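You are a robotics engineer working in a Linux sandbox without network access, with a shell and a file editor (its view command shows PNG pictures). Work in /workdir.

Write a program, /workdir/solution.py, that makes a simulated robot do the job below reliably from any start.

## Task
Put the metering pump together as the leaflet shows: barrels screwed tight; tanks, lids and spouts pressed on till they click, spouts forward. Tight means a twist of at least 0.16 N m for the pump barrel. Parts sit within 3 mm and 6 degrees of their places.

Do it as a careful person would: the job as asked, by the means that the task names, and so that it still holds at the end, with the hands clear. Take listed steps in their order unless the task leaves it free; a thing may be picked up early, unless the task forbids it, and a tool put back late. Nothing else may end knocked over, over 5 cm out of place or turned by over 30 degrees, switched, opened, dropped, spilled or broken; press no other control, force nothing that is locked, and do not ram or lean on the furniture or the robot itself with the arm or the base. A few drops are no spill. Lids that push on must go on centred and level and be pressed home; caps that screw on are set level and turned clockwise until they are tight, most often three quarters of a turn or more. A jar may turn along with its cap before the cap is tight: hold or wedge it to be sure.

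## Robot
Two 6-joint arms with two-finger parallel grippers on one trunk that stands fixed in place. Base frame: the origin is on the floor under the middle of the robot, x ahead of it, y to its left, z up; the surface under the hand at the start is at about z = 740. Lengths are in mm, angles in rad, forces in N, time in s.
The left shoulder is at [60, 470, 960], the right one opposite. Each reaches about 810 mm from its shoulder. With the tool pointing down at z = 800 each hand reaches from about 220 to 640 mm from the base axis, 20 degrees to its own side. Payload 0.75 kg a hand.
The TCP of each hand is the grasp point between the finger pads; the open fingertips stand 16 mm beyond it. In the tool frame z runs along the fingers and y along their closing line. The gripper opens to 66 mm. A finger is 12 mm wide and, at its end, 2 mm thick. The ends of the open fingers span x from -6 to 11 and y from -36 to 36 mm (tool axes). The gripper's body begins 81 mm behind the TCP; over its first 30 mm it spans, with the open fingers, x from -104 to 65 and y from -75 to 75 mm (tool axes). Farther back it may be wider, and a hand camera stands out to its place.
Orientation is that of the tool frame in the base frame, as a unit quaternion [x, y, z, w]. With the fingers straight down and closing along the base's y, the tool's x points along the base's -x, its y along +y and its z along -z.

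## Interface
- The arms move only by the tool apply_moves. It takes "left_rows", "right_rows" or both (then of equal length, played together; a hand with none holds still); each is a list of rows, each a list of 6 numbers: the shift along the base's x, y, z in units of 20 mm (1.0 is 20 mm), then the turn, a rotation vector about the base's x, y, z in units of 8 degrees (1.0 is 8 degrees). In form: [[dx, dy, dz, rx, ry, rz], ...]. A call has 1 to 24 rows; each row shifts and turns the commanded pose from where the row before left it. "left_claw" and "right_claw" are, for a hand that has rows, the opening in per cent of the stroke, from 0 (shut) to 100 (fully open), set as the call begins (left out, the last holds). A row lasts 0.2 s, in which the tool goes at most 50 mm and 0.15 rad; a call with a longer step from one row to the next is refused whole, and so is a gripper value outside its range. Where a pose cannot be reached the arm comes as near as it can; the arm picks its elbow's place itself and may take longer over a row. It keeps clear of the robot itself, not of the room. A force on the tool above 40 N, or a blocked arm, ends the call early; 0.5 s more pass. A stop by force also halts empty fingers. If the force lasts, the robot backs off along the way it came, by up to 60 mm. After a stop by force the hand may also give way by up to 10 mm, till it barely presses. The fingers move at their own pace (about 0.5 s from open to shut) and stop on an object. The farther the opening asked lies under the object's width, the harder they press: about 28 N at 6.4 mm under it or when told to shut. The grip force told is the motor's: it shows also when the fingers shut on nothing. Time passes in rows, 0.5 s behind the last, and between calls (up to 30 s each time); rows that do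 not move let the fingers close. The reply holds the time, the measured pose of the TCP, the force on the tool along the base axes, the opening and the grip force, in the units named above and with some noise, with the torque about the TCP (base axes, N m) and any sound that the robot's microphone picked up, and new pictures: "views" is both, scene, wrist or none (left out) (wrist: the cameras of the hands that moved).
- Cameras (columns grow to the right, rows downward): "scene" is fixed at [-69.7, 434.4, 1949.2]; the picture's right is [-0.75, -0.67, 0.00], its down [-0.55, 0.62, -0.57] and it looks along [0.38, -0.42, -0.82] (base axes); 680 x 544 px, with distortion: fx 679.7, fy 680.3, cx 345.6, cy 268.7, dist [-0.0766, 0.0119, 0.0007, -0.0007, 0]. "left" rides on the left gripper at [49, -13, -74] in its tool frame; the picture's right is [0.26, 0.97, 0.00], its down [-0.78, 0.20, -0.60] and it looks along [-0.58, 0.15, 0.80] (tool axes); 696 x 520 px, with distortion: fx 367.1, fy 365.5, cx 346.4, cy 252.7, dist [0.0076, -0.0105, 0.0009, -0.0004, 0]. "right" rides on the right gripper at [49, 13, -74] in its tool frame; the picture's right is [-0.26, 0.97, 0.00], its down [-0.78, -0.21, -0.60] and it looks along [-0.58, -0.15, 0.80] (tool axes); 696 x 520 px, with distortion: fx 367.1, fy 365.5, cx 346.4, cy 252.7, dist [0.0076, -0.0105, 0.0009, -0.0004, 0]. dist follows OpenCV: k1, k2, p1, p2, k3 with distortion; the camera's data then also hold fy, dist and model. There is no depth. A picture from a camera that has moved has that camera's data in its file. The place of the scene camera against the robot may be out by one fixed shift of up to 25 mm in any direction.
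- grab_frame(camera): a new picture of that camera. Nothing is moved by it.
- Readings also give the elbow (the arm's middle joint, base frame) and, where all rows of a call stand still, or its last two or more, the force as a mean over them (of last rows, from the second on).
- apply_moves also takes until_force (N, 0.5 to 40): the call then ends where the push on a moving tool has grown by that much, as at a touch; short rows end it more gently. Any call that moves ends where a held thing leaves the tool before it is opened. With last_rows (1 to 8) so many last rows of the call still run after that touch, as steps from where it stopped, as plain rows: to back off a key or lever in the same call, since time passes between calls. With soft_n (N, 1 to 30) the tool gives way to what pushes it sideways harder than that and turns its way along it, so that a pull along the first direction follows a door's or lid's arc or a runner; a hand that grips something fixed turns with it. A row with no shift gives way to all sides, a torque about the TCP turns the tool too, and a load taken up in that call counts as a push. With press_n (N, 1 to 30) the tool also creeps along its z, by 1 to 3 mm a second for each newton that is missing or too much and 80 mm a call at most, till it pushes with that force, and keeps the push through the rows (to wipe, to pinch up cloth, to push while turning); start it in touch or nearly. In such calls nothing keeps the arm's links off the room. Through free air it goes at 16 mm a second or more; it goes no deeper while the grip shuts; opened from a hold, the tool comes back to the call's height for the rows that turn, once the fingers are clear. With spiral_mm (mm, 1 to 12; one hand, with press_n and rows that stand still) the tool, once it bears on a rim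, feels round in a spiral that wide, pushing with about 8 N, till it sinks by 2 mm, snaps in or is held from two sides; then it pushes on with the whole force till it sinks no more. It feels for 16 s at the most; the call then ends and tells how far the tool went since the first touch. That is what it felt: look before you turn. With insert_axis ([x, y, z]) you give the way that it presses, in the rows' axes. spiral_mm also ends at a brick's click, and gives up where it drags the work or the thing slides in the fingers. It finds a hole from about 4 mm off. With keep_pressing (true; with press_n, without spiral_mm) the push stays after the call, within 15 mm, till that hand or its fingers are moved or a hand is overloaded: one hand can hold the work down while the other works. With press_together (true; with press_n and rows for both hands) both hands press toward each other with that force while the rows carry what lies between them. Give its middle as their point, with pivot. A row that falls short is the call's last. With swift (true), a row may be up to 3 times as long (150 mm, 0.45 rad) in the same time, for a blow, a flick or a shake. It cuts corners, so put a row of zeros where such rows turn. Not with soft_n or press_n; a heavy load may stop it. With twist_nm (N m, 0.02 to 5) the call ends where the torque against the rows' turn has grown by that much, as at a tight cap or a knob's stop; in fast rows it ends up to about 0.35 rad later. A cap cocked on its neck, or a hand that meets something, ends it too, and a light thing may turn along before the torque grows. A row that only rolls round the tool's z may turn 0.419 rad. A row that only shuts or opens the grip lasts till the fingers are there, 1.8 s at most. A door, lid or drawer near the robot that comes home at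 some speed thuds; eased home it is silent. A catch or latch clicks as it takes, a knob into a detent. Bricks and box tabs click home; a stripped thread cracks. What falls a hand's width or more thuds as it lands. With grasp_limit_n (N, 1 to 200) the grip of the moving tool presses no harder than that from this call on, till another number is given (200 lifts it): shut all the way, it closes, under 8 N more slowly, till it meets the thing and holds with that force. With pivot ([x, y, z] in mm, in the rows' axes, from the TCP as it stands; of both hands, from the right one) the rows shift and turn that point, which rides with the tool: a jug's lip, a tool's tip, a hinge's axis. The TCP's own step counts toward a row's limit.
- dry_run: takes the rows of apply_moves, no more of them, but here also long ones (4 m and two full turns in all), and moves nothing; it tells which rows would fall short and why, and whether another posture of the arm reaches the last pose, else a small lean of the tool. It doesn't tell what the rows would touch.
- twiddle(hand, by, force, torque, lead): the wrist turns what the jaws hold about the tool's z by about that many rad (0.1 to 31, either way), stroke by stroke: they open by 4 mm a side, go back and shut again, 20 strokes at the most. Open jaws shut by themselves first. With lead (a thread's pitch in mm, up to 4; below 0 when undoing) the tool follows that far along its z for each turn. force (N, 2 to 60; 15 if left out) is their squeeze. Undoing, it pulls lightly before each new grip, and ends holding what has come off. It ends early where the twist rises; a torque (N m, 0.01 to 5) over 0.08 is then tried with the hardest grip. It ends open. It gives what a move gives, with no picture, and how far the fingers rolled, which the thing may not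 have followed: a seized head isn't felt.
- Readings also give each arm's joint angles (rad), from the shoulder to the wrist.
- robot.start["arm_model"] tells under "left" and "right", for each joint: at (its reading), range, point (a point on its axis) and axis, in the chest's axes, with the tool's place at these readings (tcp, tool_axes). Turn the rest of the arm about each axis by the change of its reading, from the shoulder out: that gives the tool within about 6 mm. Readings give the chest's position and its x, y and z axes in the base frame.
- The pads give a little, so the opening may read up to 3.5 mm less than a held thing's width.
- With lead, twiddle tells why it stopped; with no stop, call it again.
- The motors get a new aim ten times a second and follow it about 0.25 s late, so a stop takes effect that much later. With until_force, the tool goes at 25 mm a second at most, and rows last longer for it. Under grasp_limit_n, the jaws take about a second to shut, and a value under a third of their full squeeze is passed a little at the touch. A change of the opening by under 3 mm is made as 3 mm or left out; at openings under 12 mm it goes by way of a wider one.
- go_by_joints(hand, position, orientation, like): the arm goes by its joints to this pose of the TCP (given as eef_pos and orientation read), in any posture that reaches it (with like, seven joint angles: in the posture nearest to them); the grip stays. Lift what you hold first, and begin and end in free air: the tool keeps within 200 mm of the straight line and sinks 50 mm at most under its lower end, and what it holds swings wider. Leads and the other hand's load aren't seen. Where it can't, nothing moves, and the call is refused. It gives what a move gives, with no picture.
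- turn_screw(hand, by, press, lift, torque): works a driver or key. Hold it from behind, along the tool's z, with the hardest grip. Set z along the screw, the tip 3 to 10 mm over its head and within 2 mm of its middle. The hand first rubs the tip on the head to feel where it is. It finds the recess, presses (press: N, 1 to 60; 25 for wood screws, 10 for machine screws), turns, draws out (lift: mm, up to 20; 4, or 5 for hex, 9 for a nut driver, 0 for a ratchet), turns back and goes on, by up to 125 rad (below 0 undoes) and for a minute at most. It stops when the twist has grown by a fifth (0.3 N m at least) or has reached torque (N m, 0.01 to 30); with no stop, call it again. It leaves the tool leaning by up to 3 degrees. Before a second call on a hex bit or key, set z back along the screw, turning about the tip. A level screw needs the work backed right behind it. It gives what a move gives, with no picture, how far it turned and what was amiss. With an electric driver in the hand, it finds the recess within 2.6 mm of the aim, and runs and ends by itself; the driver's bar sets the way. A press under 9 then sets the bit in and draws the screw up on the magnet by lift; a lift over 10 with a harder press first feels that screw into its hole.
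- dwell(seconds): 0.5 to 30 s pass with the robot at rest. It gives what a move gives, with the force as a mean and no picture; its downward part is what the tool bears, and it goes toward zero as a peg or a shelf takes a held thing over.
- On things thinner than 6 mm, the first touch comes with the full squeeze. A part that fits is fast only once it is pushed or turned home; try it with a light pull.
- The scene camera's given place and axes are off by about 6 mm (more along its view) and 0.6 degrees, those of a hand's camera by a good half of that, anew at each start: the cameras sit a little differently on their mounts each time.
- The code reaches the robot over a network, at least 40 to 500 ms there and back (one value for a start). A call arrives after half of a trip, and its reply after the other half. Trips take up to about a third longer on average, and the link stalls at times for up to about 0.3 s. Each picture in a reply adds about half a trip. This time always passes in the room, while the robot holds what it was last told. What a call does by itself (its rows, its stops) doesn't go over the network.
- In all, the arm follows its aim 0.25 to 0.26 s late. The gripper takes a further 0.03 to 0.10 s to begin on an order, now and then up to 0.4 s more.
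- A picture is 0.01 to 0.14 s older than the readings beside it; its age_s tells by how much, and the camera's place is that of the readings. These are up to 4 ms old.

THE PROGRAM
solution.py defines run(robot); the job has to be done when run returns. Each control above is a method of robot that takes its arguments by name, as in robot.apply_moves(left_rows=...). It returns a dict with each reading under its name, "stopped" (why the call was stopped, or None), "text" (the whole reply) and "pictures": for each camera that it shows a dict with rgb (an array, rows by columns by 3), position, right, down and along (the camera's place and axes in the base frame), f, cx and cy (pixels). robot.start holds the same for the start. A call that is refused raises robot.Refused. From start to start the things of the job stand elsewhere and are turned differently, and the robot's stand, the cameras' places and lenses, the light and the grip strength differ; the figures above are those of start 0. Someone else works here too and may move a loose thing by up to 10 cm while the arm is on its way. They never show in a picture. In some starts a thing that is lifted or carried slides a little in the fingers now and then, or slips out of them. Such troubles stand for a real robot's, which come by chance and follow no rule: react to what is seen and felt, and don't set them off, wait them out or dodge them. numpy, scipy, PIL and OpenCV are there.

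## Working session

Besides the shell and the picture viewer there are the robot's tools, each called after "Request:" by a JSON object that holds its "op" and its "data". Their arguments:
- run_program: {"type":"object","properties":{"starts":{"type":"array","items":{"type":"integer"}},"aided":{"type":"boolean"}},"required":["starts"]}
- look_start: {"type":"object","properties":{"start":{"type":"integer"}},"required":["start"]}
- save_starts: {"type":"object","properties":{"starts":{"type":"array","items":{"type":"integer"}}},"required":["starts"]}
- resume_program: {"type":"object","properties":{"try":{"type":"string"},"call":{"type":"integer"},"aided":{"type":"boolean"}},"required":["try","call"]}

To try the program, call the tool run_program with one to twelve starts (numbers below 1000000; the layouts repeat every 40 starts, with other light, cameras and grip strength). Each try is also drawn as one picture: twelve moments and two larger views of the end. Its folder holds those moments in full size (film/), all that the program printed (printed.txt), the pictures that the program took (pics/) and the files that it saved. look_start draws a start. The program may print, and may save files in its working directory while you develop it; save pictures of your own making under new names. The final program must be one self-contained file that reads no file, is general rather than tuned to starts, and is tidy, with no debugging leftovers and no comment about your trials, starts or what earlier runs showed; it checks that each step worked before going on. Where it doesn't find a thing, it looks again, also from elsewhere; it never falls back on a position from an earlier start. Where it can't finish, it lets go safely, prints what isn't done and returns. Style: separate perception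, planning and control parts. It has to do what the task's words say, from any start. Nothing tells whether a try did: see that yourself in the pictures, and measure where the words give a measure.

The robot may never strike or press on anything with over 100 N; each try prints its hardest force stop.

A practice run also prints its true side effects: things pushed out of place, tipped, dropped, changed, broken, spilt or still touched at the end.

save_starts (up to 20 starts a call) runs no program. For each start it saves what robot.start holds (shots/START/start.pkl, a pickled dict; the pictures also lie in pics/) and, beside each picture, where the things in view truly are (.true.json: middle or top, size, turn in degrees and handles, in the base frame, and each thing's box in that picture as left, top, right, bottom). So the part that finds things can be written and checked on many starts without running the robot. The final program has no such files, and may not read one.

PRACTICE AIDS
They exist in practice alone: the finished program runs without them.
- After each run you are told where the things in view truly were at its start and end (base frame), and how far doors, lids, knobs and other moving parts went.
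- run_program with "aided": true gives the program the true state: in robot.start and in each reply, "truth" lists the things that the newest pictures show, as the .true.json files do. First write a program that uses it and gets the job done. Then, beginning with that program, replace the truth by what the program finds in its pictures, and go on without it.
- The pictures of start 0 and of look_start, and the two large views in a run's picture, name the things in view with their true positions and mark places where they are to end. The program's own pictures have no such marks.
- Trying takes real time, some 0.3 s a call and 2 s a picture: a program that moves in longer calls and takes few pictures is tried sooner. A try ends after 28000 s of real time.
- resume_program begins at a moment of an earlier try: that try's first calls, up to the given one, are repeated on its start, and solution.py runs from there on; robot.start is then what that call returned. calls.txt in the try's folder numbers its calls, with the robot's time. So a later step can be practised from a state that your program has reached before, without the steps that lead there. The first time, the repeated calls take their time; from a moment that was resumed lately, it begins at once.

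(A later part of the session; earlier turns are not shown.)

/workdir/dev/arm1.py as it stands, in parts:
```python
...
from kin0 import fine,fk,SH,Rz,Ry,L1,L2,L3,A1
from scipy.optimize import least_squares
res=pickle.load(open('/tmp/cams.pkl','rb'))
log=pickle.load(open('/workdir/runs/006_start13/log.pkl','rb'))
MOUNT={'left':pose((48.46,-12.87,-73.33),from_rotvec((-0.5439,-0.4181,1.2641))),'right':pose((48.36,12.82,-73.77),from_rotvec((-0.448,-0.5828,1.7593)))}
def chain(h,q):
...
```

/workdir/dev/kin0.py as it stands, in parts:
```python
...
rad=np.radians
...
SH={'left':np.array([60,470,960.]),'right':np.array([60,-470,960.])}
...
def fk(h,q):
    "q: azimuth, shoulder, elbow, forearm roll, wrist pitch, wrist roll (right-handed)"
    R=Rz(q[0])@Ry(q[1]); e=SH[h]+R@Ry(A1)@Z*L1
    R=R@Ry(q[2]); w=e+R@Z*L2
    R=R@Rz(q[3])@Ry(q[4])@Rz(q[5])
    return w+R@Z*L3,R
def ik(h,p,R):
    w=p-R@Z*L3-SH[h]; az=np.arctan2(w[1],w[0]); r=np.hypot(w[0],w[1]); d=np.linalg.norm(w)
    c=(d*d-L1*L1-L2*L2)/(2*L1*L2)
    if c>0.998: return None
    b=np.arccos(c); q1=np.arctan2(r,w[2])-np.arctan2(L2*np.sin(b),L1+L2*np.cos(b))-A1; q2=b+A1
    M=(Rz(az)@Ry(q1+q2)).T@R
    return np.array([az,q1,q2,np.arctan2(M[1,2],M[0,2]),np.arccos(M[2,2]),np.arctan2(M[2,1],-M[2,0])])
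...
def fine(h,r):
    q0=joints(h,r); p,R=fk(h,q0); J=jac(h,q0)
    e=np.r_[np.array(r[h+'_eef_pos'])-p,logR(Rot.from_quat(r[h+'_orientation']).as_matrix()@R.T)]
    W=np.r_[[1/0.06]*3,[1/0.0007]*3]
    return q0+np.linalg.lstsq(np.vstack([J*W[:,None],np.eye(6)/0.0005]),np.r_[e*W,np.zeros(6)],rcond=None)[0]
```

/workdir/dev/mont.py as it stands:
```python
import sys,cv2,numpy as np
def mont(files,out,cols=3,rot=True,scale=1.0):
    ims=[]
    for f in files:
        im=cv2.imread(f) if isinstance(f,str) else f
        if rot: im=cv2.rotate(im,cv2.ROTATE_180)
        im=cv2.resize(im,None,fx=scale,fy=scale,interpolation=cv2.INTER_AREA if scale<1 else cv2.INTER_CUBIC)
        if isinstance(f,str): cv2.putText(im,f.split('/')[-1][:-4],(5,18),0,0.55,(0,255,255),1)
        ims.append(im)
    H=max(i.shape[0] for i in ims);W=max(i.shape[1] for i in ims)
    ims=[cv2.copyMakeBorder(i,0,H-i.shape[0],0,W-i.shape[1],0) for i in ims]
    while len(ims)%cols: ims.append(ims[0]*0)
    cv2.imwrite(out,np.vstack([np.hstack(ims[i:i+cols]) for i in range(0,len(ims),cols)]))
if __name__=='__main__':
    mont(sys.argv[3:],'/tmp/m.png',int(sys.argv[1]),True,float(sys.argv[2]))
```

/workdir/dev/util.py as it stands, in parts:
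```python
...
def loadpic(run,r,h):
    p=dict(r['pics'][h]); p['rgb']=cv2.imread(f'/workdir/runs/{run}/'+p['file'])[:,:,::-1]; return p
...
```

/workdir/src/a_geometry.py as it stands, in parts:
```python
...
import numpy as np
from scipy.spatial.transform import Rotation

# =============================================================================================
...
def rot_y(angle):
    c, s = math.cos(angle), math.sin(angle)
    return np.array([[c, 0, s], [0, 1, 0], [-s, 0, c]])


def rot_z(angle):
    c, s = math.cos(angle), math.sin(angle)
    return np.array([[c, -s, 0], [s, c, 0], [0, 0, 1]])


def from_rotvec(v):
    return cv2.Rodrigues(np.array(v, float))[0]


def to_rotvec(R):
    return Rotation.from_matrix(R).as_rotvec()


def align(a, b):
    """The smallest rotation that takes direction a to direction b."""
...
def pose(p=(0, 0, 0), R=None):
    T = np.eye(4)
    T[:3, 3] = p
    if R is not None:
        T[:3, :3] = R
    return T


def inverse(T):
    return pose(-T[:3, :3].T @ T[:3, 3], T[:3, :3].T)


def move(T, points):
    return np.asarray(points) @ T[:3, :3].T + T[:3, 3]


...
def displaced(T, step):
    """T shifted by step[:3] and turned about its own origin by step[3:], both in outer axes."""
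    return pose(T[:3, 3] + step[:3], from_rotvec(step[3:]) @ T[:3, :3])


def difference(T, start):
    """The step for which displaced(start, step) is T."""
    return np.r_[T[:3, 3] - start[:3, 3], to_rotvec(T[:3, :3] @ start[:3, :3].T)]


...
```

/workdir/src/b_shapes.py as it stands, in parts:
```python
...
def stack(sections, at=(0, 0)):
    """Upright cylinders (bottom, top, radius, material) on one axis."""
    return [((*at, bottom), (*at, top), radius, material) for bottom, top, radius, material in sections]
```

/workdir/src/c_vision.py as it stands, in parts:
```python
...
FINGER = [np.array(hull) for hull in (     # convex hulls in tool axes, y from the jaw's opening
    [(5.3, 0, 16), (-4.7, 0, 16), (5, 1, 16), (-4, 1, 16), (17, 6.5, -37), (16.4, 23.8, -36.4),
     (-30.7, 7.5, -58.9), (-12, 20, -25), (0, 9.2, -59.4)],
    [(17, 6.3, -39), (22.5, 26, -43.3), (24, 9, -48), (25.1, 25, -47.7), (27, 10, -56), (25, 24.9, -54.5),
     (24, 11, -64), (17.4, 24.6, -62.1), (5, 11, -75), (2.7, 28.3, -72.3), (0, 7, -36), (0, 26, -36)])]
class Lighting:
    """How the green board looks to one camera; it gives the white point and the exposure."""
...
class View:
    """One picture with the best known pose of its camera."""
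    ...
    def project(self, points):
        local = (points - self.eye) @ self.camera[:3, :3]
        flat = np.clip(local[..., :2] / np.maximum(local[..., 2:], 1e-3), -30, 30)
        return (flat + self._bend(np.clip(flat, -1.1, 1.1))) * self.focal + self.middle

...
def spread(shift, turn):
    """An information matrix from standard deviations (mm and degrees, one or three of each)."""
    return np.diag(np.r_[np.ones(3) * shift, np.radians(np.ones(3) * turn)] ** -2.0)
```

```bash
cd /workdir; cat > dev/an5.py <<'EOF'
from util import *
from kin0 import fine,fk,ik,jac,SH
np.set_printoptions(precision=1)
h='left'
for run in ('009_start13',):
  log=pickle.load(open(f'/workdir/runs/{run}/log.pkl','rb'))
  P=np.array([450,0,0]); az=np.arctan2(P[1]-470,P[0]-60); u=np.array([np.cos(az),np.sin(az),0]); M=np.array([u,np.cross(Z,u),Z])
  for i,r in enumerate(log[:48]):
    q=fine(h,r); c=ik(h,*r['cmd'][h]); p,R=fk(h,q)
    F=np.array(r.get(h+'_mean force',r[h+'_wrist_force']))
    if r['tag'][:4]=='down' and i>7 or r['tag'][:4]=='side' and i%2==0: print(r['tag'],M@(p+R[:,2]*16-P),M@(r['cmd'][h][0]+r['cmd'][h][1][:,2]*16-P),(c-q)*1000,M@F,r['stopped'] or '')
  print(q)
EOF
cd dev; python3 an5.py; python3 - <<'EOF'
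import pickle,numpy as np
for k in range(0,40,3):
    st=pickle.load(open(f'/workdir/shots/{k}/start.pkl','rb')); m=st['arm_model']
    print(k,st['chest position'],m['left']['point'][1],m['right']['point'][1],m['left']['range'][0],m['right']['range'][0],st['left_eef_pos'],st['right_eef_pos'])
EOF
```

```text
down35 [  7.1  -0.  795. ] [  9.2   0.  788.9] [ -8.   18.9 -15.2  66.2  -0.4 -65.7] [ 3.  -0.3  4. ] 
down35 [  7.   -0.4 791.9] [  9.2   0.  785.9] [ -7.5  19.2 -16.4  68.3   0.6 -67.6] [2.5 0.  5.3] 
down35 [  7.7  -0.3 791.9] [  9.2   0.  782.9] [ -7.7  24.1 -16.4  70.1  -0.2 -69.8] [1.7 0.4 6.8] 
down35 [  8.4  -0.3 791.6] [  9.2   0.  779.9] [ -7.5  28.8 -17.3  70.2   0.7 -69.8] [-4.5 -0.4  8.4] 
down35 [  9.6   0.1 791.9] [  9.2   0.  776.9] [ -7.9  33.7 -17.3  69.9   2.7 -70.1] [-9.5 -0.6 12.3] 
down35 [ 10.3   0.1 791.9] [  9.2   0.  773.9] [ -7.9  38.7 -17.2  70.    1.2 -70. ] [-11.   -0.9  13.9] 
down35 [ 11.5  -0.1 792. ] [  9.2   0.  770.9] [ -7.6  43.4 -17.   72.9   2.2 -73.1] [-10.3   0.1  15.4] 
down35 [ 12.6  -0.  792.1] [  9.2   0.  767.9] [ -8.   48.  -16.7  77.2   3.2 -76.8] [-9.7 -0.1 17.2] 
down35 [ 13.5   0.2 792. ] [  9.2   0.  764.9] [ -8.2  52.7 -17.4  77.4   4.  -76.6] [-10.7  -0.2  17.7] 
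down35 [ 14.7   0.2 791.9] [  9.2   0.  761.9] [ -8.3  56.9 -17.4  80.4   6.1 -79.7] [-11.5  -0.4  19.2] 
side35 [ 15.4   0.2 792. ] [  6.7   0.  761.9] [ -8.2  49.3  -3.8  80.2   5.  -79.9] [-0.1 -0.6 18.8] 
side35 [ 14.9   0.6 792.2] [  1.7   0.  761.9] [ -8.4  40.7   7.9  84.1  16.2 -82. ] [15.3  0.4 13.6] 
side35 [  9.7   0.7 792.3] [ -3.3   0.  761.9] [ -8.3  42.1   5.2  84.4  19.5 -81.7] [16.   0.3 14.4] 
side35 [  4.4   0.4 792.4] [ -8.3   0.  761.9] [ -8.   43.8   2.5  93.4  21.4 -92.7] [15.7  0.5 14.3] 
side35 [ -0.4   0.6 792.3] [-13.3   0.  761.9] [ -8.3  43.7   3.2  98.1  20.7 -97.9] [16.   0.1 14.3] 
side35 [ -0.6   0.3 792.1] [ -8.3   0.  761.9] [ -8.   55.2 -17.7  94.2  22.6 -95.9] [-6.9  0.1 14. ] 
side35 [  2.2   0.3 792.1] [ -3.3   0.  761.9] [ -8.6  59.  -21.1  93.   12.5 -94. ] [-16.9  -0.2  19.2] 
side35 [  8.2   0.1 792.1] [  1.7   0.  761.9] [ -8.   56.5 -18.2  86.4  14.9 -85.6] [-17.3  -0.3  19.5] 
side35 [ 12.4   0.  792. ] [  6.7   0.  761.9] [ -7.9  57.9 -21.6  82.7  15.4 -83.4] [-17.3   0.5  19.5] 
side35 [ 17.7  -0.  792.1] [ 11.7  -0.  761.9] [ -7.8  57.4 -21.5  79.2  16.7 -78.8] [-16.7  -0.1  18.3] 
side35 [ 22.8  -0.1 792. ] [ 16.7  -0.  761.9] [ -7.5  56.4 -20.7  75.   16.5 -74.8] [-18.   -0.3  17.9] 
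side35 [ 28.   -0.2 792.2] [ 21.7  -0.  761.9] [ -7.4  55.7 -18.8  72.   14.5 -72.9] [-17.5   0.   18.3] 
side35 [ 28.1  -0.1 792.3] [ 16.7  -0.  761.9] [ -7.3  43.    3.8  72.   12.4 -73.1] [ 8.3  1.1 17. ] 
side35 [ 24.8   0.2 792.5] [ 11.7  -0.  761.9] [ -7.3  41.2   3.9  73.4  23.7 -72.5] [17.9  0.5 14. ] 
side35 [ 19.9   0.1 792.6] [  6.7   0.  761.9] [ -7.3  41.2   6.2  77.4  19.6 -76.8] [17.9 -0.4 13.7] 
[-0.9  0.8  1.4 -0.1  0.3  0.1]
0 [-0.0, 0.0, 960.2] [60.0, 470.0, 0.0] [60.0, -470.0, 0.0] [-3.05433, 3.05433] [-3.05433, 3.05433] [339.4, 100.9, 995.8] [356.4, -218.9, 1070.2]
3 [0.1, 0.0, 960.1] [60.0, 470.0, 0.0] [60.0, -470.0, 0.0] [-3.05433, 3.05433] [-3.05433, 3.05433] [314.2, 164.3, 1098.0] [343.5, -85.2, 1031.1]
6 [-0.0, 0.1, 960.0] [60.0, 470.0, 0.0] [60.0, -470.0, 0.0] [-3.05433, 3.05433] [-3.05433, 3.05433] [339.6, 100.3, 1013.2] [307.5, -176.9, 1065.7]
9 [-0.0, 0.1, 959.9] [60.0, 470.0, 0.0] [60.0, -470.0, 0.0] [-3.05433, 3.05433] [-3.05433, 3.05433] [337.7, 107.2, 1049.6] [314.7, -162.8, 1093.7]
12 [-0.1, -0.0, 960.0] [60.0, 470.0, 0.0] [60.0, -470.0, 0.0] [-3.05433, 3.05433] [-3.05433, 3.05433] [362.5, 208.8, 1008.6] [331.1, -124.6, 1003.0]
15 [-0.0, -0.1, 960.1] [60.0, 470.0, 0.0] [60.0, -470.0, 0.0] [-3.05433, 3.05433] [-3.05433, 3.05433] [342.8, 89.8, 1038.5] [366.1, -267.3, 1014.3]
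18 [-0.0, 0.1, 959.9] [60.0, 470.0, 0.0] [60.0, -470.0, 0.0] [-3.05433, 3.05433] [-3.05433, 3.05433] [349.6, 54.4, 970.6] [421.0, -342.3, 1021.1]
21 [0.1, -0.0, 959.9] [60.0, 470.0, 0.0] [60.0, -470.0, 0.0] [-3.05433, 3.05433] [-3.05433, 3.05433] [330.1, 128.8, 1048.6] [324.5, -140.8, 1014.6]
24 [-0.1, -0.0, 960.2] [60.0, 470.0, 0.0] [60.0, -470.0, 0.0] [-3.05433, 3.05433] [-3.05433, 3.05433] [328.1, 259.9, 1093.1] [281.8, -68.2, 1052.6]
27 [-0.1, 0.0, 959.9] [60.0, 470.0, 0.0] [60.0, -470.0, 0.0] [-3.05433, 3.05433] [-3.05433, 3.05433] [266.1, 114.6, 1067.0] [282.9, -64.2, 1065.8]
30 [-0.0, 0.1, 960.1] [60.0, 470.0, 0.0] [60.0, -470.0, 0.0] [-3.05433, 3.05433] [-3.05433, 3.05433] [410.1, 249.8, 994.4] [278.9, -78.3, 1063.4]
33 [0.2, -0.0, 959.8] [60.0, 470.0, 0.0] [60.0, -470.0, 0.0] [-3.05433, 3.05433] [-3.05433, 3.05433] [376.0, 183.5, 1012.9] [337.2, -108.2, 1025.5]
36 [-0.1, 0.0, 960.1] [60.0, 470.0, 0.0] [60.0, -470.0, 0.0] [-3.05433, 3.05433] [-3.05433, 3.05433] [338.6, 103.9, 1000.5] [311.2, -169.8, 1093.0]
39 [0.1, -0.1, 959.9] [60.0, 470.0, 0.0] [60.0, -470.0, 0.0] [-3.05433, 3.05433] [-3.05433, 3.05433] [287.3, 38.0, 1038.1] [371.9, -314.0, 1045.9]
```

```bash
cd /workdir
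cat > src/e_kinematics.py <<'EOF'
from c_vision import *
# =============================================================================================
# Kinematics and its calibration
# =============================================================================================

UPPER_ARM, FOREARM, HAND, ELBOW_KINK = 305.8, 300.0, 199.7, 0.196
LOWEST = np.array([-2.9, -1.7, 0.42, -2.9, 0.35, -2.9])      # joint ranges, clear of singular postures
HIGHEST = np.array([2.9, 1.19, 2.75, 2.9, 2.05, 2.9])
JOINT_SIGNS = {"left": np.array([-1, 1, 1, -1, 1, -1]), "right": np.ones(6)}


def arm_chain(q):
    """The joints' points and axes and the tool's pose, from the shoulder."""
    R = rot_z(q[0])
    axes = [Z, R[:, 1], R[:, 1]]
    elbow = R @ rot_y(q[1] + ELBOW_KINK)[:, 2] * UPPER_ARM
    R = R @ rot_y(q[1] + q[2])
    wrist = elbow + R[:, 2] * FOREARM
    R = R @ rot_z(q[3])
    axes += [R[:, 2], R[:, 1]]
    R = R @ rot_y(q[4]) @ rot_z(q[5])
    return np.array([0 * Z, 0 * Z, elbow, wrist, wrist, wrist]), np.array([*axes, R[:, 2]]), \
        pose(wrist + R[:, 2] * HAND, R)


def jacobian(q):
    points, axes, tool = arm_chain(q)
    return np.vstack([np.cross(axes, tool[:3, 3] - points).T, axes.T])


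def arm_joints(tools):
    """Joint angles for one or many tool poses from the shoulder; nan where out of reach."""
    wrist = tools[..., :3, 3] - tools[..., :3, 2] * HAND
    azimuth, radius = np.arctan2(wrist[..., 1], wrist[..., 0]), np.hypot(wrist[..., 0], wrist[..., 1])
    cosine = ((wrist ** 2).sum(-1) - UPPER_ARM ** 2 - FOREARM ** 2) / (2 * UPPER_ARM * FOREARM)
    bend = np.arccos(np.where(cosine < 1, cosine, np.nan))
    lean = np.arctan2(radius, wrist[..., 2]) - np.arctan2(FOREARM * np.sin(bend), UPPER_ARM + FOREARM * cosine)
    ca, sa, cs, ss = np.cos(azimuth), np.sin(azimuth), np.cos(lean + bend), np.sin(lean + bend)
    forearm = np.stack([np.stack(axis, -1) for axis in
                        ((ca * cs, sa * cs, -ss), (-sa, ca, 0 * ca), (ca * ss, sa * ss, cs))], -2)
    M = forearm @ tools[..., :3, :3]
    return np.stack([azimuth, lean - ELBOW_KINK, bend + ELBOW_KINK, np.arctan2(M[..., 1, 2], M[..., 0, 2]),
                     np.arccos(np.clip(M[..., 2, 2], -1, 1)), np.arctan2(M[..., 2, 1], -M[..., 2, 0])], -1)


def in_range(q):
    return ((q > LOWEST) & (q < HIGHEST)).all(-1)


class Kinematics:
    """Where an arm's tool and camera truly are for its joint readings, learnt from views of the base.

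    The world is the pump base's frame, with its origin on the board under the base's middle.
    """

    DOUBT = np.r_[0.01, 0.01, 0.01, 0.05, 0.05, 0.05,      # joint offsets
                  40, 40, 10, 0.01, 0.01, 0.1,             # the shoulder's pose
                  3, 3, 3, 0.006, 0.006, 0.004]            # the camera's mount

    def __init__(self, shoulder, mount):
        self.given, self.errors, self.sightings = (shoulder, mount), np.zeros(18), []
        self.offsets, self.shoulder, self.mount = self._model(self.errors)

    def _model(self, errors):
        return errors[:6], displaced(self.given[0], errors[6:12]), displaced(self.given[1], errors[12:])

    def tool(self, q):
        return self.shoulder @ arm_chain(q + self.offsets)[2]

    def camera(self, q):
        return self.tool(q) @ self.mount

    def links(self, q):
        """The places of the shoulder, the elbow and the wrist."""
        return move(self.shoulder, arm_chain(q + self.offsets)[0][1:4])

    def solve(self, tools):
        return arm_joints(inverse(self.shoulder) @ tools) - self.offsets

    def learn(self, q, base_from_camera, information):
        noise = 4 * np.linalg.inv(information) + np.linalg.inv(spread(0.2, 0.05))
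        self.sightings.append((q, base_from_camera, np.linalg.cholesky(np.linalg.inv(noise)).T))
        self.errors = self.DOUBT * least_squares(self._misfit, self.errors / self.DOUBT, loss="soft_l1",
                                                 f_scale=2.5, max_nfev=8).x
        self.offsets, self.shoulder, self.mount = self._model(self.errors)

    def _misfit(self, scaled):
        offsets, shoulder, mount = self._model(scaled * self.DOUBT)
        return np.concatenate([scaled] + [
            weight @ difference(shoulder @ arm_chain(q + offsets)[2] @ mount @ base, pose())
            for q, base, weight in self.sightings])
EOF
python3 - <<'EOF'
import re
p='/workdir/src/a_geometry.py'; s=open(p).read()
s=s.replace("from scipy.spatial.transform import Rotation\n","from scipy.optimize import least_squares\nfrom scipy.spatial import ConvexHull\nfrom scipy.spatial.transform import Rotation\n")
s=s.replace("""def to_rotvec(R):
    return Rotation.from_matrix(R).as_rotvec()
""","""def to_rotvec(R):
    sine = np.array([R[2, 1] - R[1, 2], R[0, 2] - R[2, 0], R[1, 0] - R[0, 1]]) / 2
    angle = math.atan2(math.hypot(*sine), (R.trace() - 1) / 2)
    return sine / np.sinc(angle / math.pi) if angle < 3 else Rotation.from_matrix(R).as_rotvec()
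""")
open(p,'w').write(s)
EOF
cat > dev/crop2.py <<'EOF'
from util import *
log=pickle.load(open('/workdir/runs/006_start13/log.pkl','rb'))
ims=[]
for i in (4,6,8,10):
    r=log[i]; print(i,list(r['pics']),r['left_eef_pos'],r['right_eef_pos'])
    for h in r['pics']:
        p=loadpic('006_start13',r,h)
        ims.append((255*(p['rgb'][:,:,::-1]/255)**0.55).astype(np.uint8))
print(len(ims))
mont(ims[:4],'/tmp/m.png',2,True,1)
EOF
cd dev; python3 crop2.py; cat exp3.py | head -20
```

```text
4 ['right'] [329.5, 132.6, 983.6] [281.3, -17.9, 1128.1]
6 ['right'] [328.2, 131.8, 983.8] [280.9, -17.0, 1129.1]
8 ['right'] [328.6, 131.2, 984.2] [281.0, -16.7, 1129.4]
10 ['right'] [328.6, 131.9, 983.5] [281.5, -16.1, 1129.4]
4
import sys; sys.path.insert(0,'/workdir/dev')
from kin0 import *
def run(robot):
    b=Bot(robot); b.rec(robot.start,'start')
    T=robot.start['truth']
    base=np.array([t for t in T if t['name']=='pump base'][0]['centre'])
    def azim(h,p): return np.degrees(np.arctan2(p[1]-SH[h][1],p[0]-60))
    def home(h): b.go(h,[300,330 if h=='left' else -330,1020],DOWN)
    home('left');home('right')
    P=np.array([330,130,980.])
    for roll,claw in((0,100),(-90,100),(-90,0),(-180,100)):
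        b.go('left',P,tool(-90,0,0)@Rz(rad(-90-roll)),left_claw=claw,still=4,tag='grip',views='wrist')
        b.look('right',P+[0,0,70],75,50,0,260,pix=(0,-0.3),tag='gripview')
    b.go('left',P,tool(-45,0,0))
    home('left');home('right')
    rng=np.random.default_rng(1)
    for h in SH:
        n=0
        while n<22:
            az=azim(h,base)+rng.uniform(-45,45); pitch=rng.uniform(-5,50); d=rng.uniform(170,330); roll=rng.uniform(-25,25)
```

View /tmp/m.png

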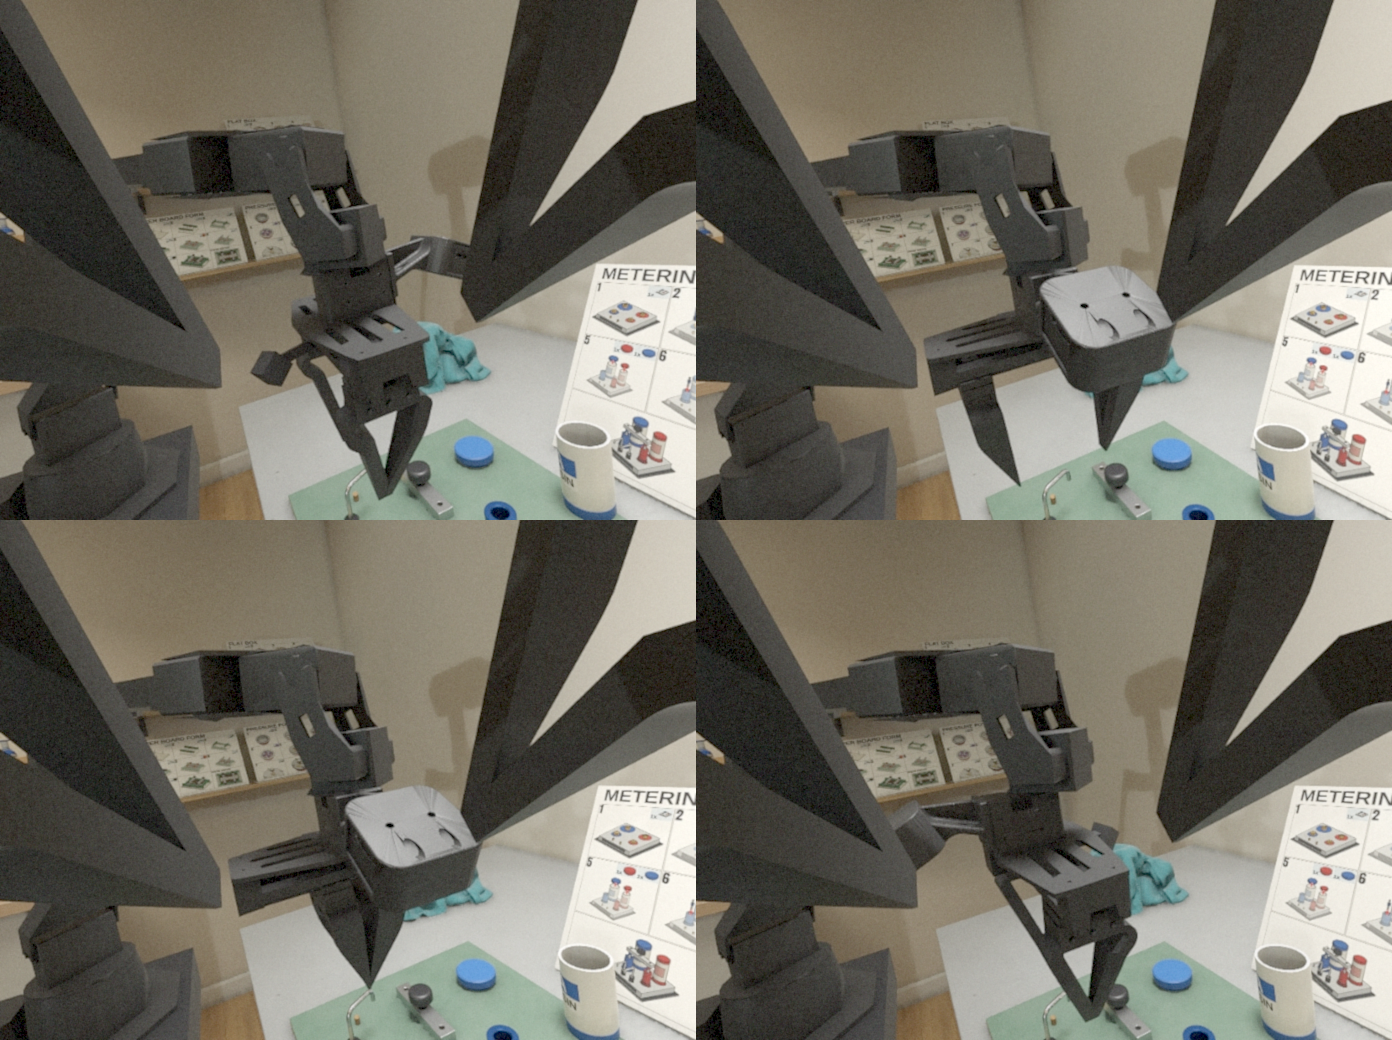

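```bash
cd /workdir; cat > dev/hull1.py <<'EOF'
from util import *
from e_kinematics import *
from kin0 import fine,SH
res=pickle.load(open('/tmp/cams.pkl','rb'))
log=pickle.load(open('/workdir/runs/006_start13/log.pkl','rb'))
MOUNT={'left':pose((48.46,-12.87,-73.33),from_rotvec((-0.5439,-0.4181,1.2641))),'right':pose((48.36,12.82,-73.77),from_rotvec((-0.448,-0.5828,1.7593)))}
K={}
for h in SH:
    R=[x for x in res if x['h']==h and x['run']=='006_start13']
    k=K[h]=Kinematics(inverse(R[0]['B'])@pose(SH[h]),MOUNT[h]); t=time.time()
    for i,x in enumerate(R):
        q=fine(h,x['r']); e=difference(k.camera(q)@inverse(x['cam'])@x['B'],pose())
        k.learn(q,inverse(x['cam'])@x['B'],x['info'])
        if i<9 or i==len(R)-1: print(h,i,e*[1,1,1,57,57,57],k.errors[12:]*[1,1,1,1e3,1e3,1e3],round(time.time()-t,2))
def box(a,b): return np.array(list(itertools.product(*zip(a,b))),float)
H=[box((-24,-54,-112),(24,54,-80)),box((-24,-26,-205),(24,26,-112)),
   np.vstack([box((42,-27,-92),(67,-2,-66)),box((20,-8,-110),(24,8,-95))]),
   np.vstack([box((-104,-25,-135),(-60,25,-81)),box((-24,-18,-150),(-20,18,-112))])]
FC=np.array([(-31,6,-58),(27,9,-55),(27,26,-55),(-25,24,-58),(-28,10,-100),(-28,42,-100),(22,10,-100),(22,42,-100)],float)
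ims=[]
for i in (4,6,8,10):
    r=log[i]; p=loadpic('006_start13',r,'right'); v=View(p,K['right'].camera(fine('right',r)),Lighting()); T=K['left'].tool(fine('left',r))
    im=np.ascontiguousarray((255*(p['rgb'][:,:,::-1]/255)**0.55).astype(np.uint8)); im=cv2.resize(im,None,fx=2,fy=2,interpolation=cv2.INTER_CUBIC)
    w=r['left_gripper_width']
    for k,h in enumerate(H+[(f+Y*w/2)*[1,s,1] for f in FINGER+[FC] for s in(1,-1)]):
        o=cv2.convexHull((v.project(move(T,h))*2+.5).astype(np.int32)); cv2.polylines(im,[o],True,[(0,255,255),(255,255,0),(0,0,255),(0,255,0)][k] if k<4 else (255,0,255),1)
    ims.append(im[0:640,380:1080])
mont(ims,'/tmp/m.png',2,True,1)
EOF
cd dev; python3 hull1.py
```

```text
left 0 [-12.88 -13.77  -3.73  -3.85   2.29   0.82] [-0.04  0.03 -0.06 -0.05 -0.08  0.02] 0.01
left 1 [ 5.22 -0.16  7.49 -3.56  1.28  2.18] [-0.28 -0.25  0.    0.01 -0.25  0.15] 0.02
left 2 [-1.87  0.28  2.35 -1.38  0.92 -0.45] [-1.24  0.55  0.08 -5.91 -0.56 -0.  ] 0.04
left 3 [ 0.23 -0.68  0.4  -0.2  -0.04 -0.02] [-1.51  0.34 -0.67 -5.71 -1.57  0.  ] 0.07
left 4 [-0.21 -0.11  0.01 -0.07  0.06  0.08] [-1.58  0.49 -0.91 -5.27 -1.06  0.  ] 0.09
left 5 [-0.35 -0.    0.53  0.06  0.01 -0.11] [-1.49  0.26 -1.12 -5.66 -1.32  0.02] 0.11
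left 6 [0.01 0.1  0.1  0.03 0.01 0.05] [-1.45  0.25 -1.15 -5.69 -1.28  0.02] 0.13
left 7 [ 0.    0.06  0.04 -0.05  0.   -0.03] [-1.48  0.17 -1.25 -5.86 -1.19  0.03] 0.16
left 8 [-0.4  -0.03  0.22  0.06  0.17 -0.03] [-1.61 -0.05 -1.23 -6.61 -0.54  0.05] 0.21
left 26 [ 0.2   0.08 -0.2   0.08 -0.1   0.1 ] [-1.68 -0.14 -1.76 -6.86  0.75  0.05] 1.27
right 0 [ 6.18 -0.01  7.78  1.91 -0.49 -3.29] [ 0.04  0.01  0.06 -0.03  0.08 -0.03] 0.01
right 1 [-6.47  2.46  2.14  1.46 -0.66 -1.74] [-1.05 -0.37  0.22 -1.77 -2.35 -0.27] 0.03
right 2 [-3.35  1.66 -0.94 -0.44  0.14 -0.12] [-3.54 -1.93  1.35 -5.2  -3.54 -0.1 ] 0.05
right 3 [-0.08  0.1   0.15 -0.04 -0.08  0.03] [-3.77 -2.18  1.59 -6.59 -3.21 -0.09] 0.06
right 4 [-0.25 -0.02 -0.11 -0.01  0.02  0.02] [-3.84 -2.2   1.45 -6.66 -3.03 -0.09] 0.08
right 5 [ 0.11 -0.37 -0.12 -0.03 -0.03 -0.14] [-3.78 -2.29  2.26 -6.7  -2.82 -0.08] 0.11
right 6 [-0.49  0.18  0.16  0.09  0.01  0.01] [-3.78 -2.04  2.57 -5.84 -3.41 -0.11] 0.14
right 7 [-0.13 -0.26 -0.17  0.01  0.06 -0.  ] [-3.72 -1.94  2.52 -5.92 -3.53 -0.11] 0.16
right 8 [-0.38  0.46  0.04  0.25  0.11  0.05] [-3.79 -2.12  2.38 -6.81 -3.42 -0.11] 0.19
right 26 [ 0.11 -0.22 -0.02 -0.23  0.01 -0.01] [-4.04 -2.15  2.87 -7.29 -2.16 -0.11] 1.23
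```

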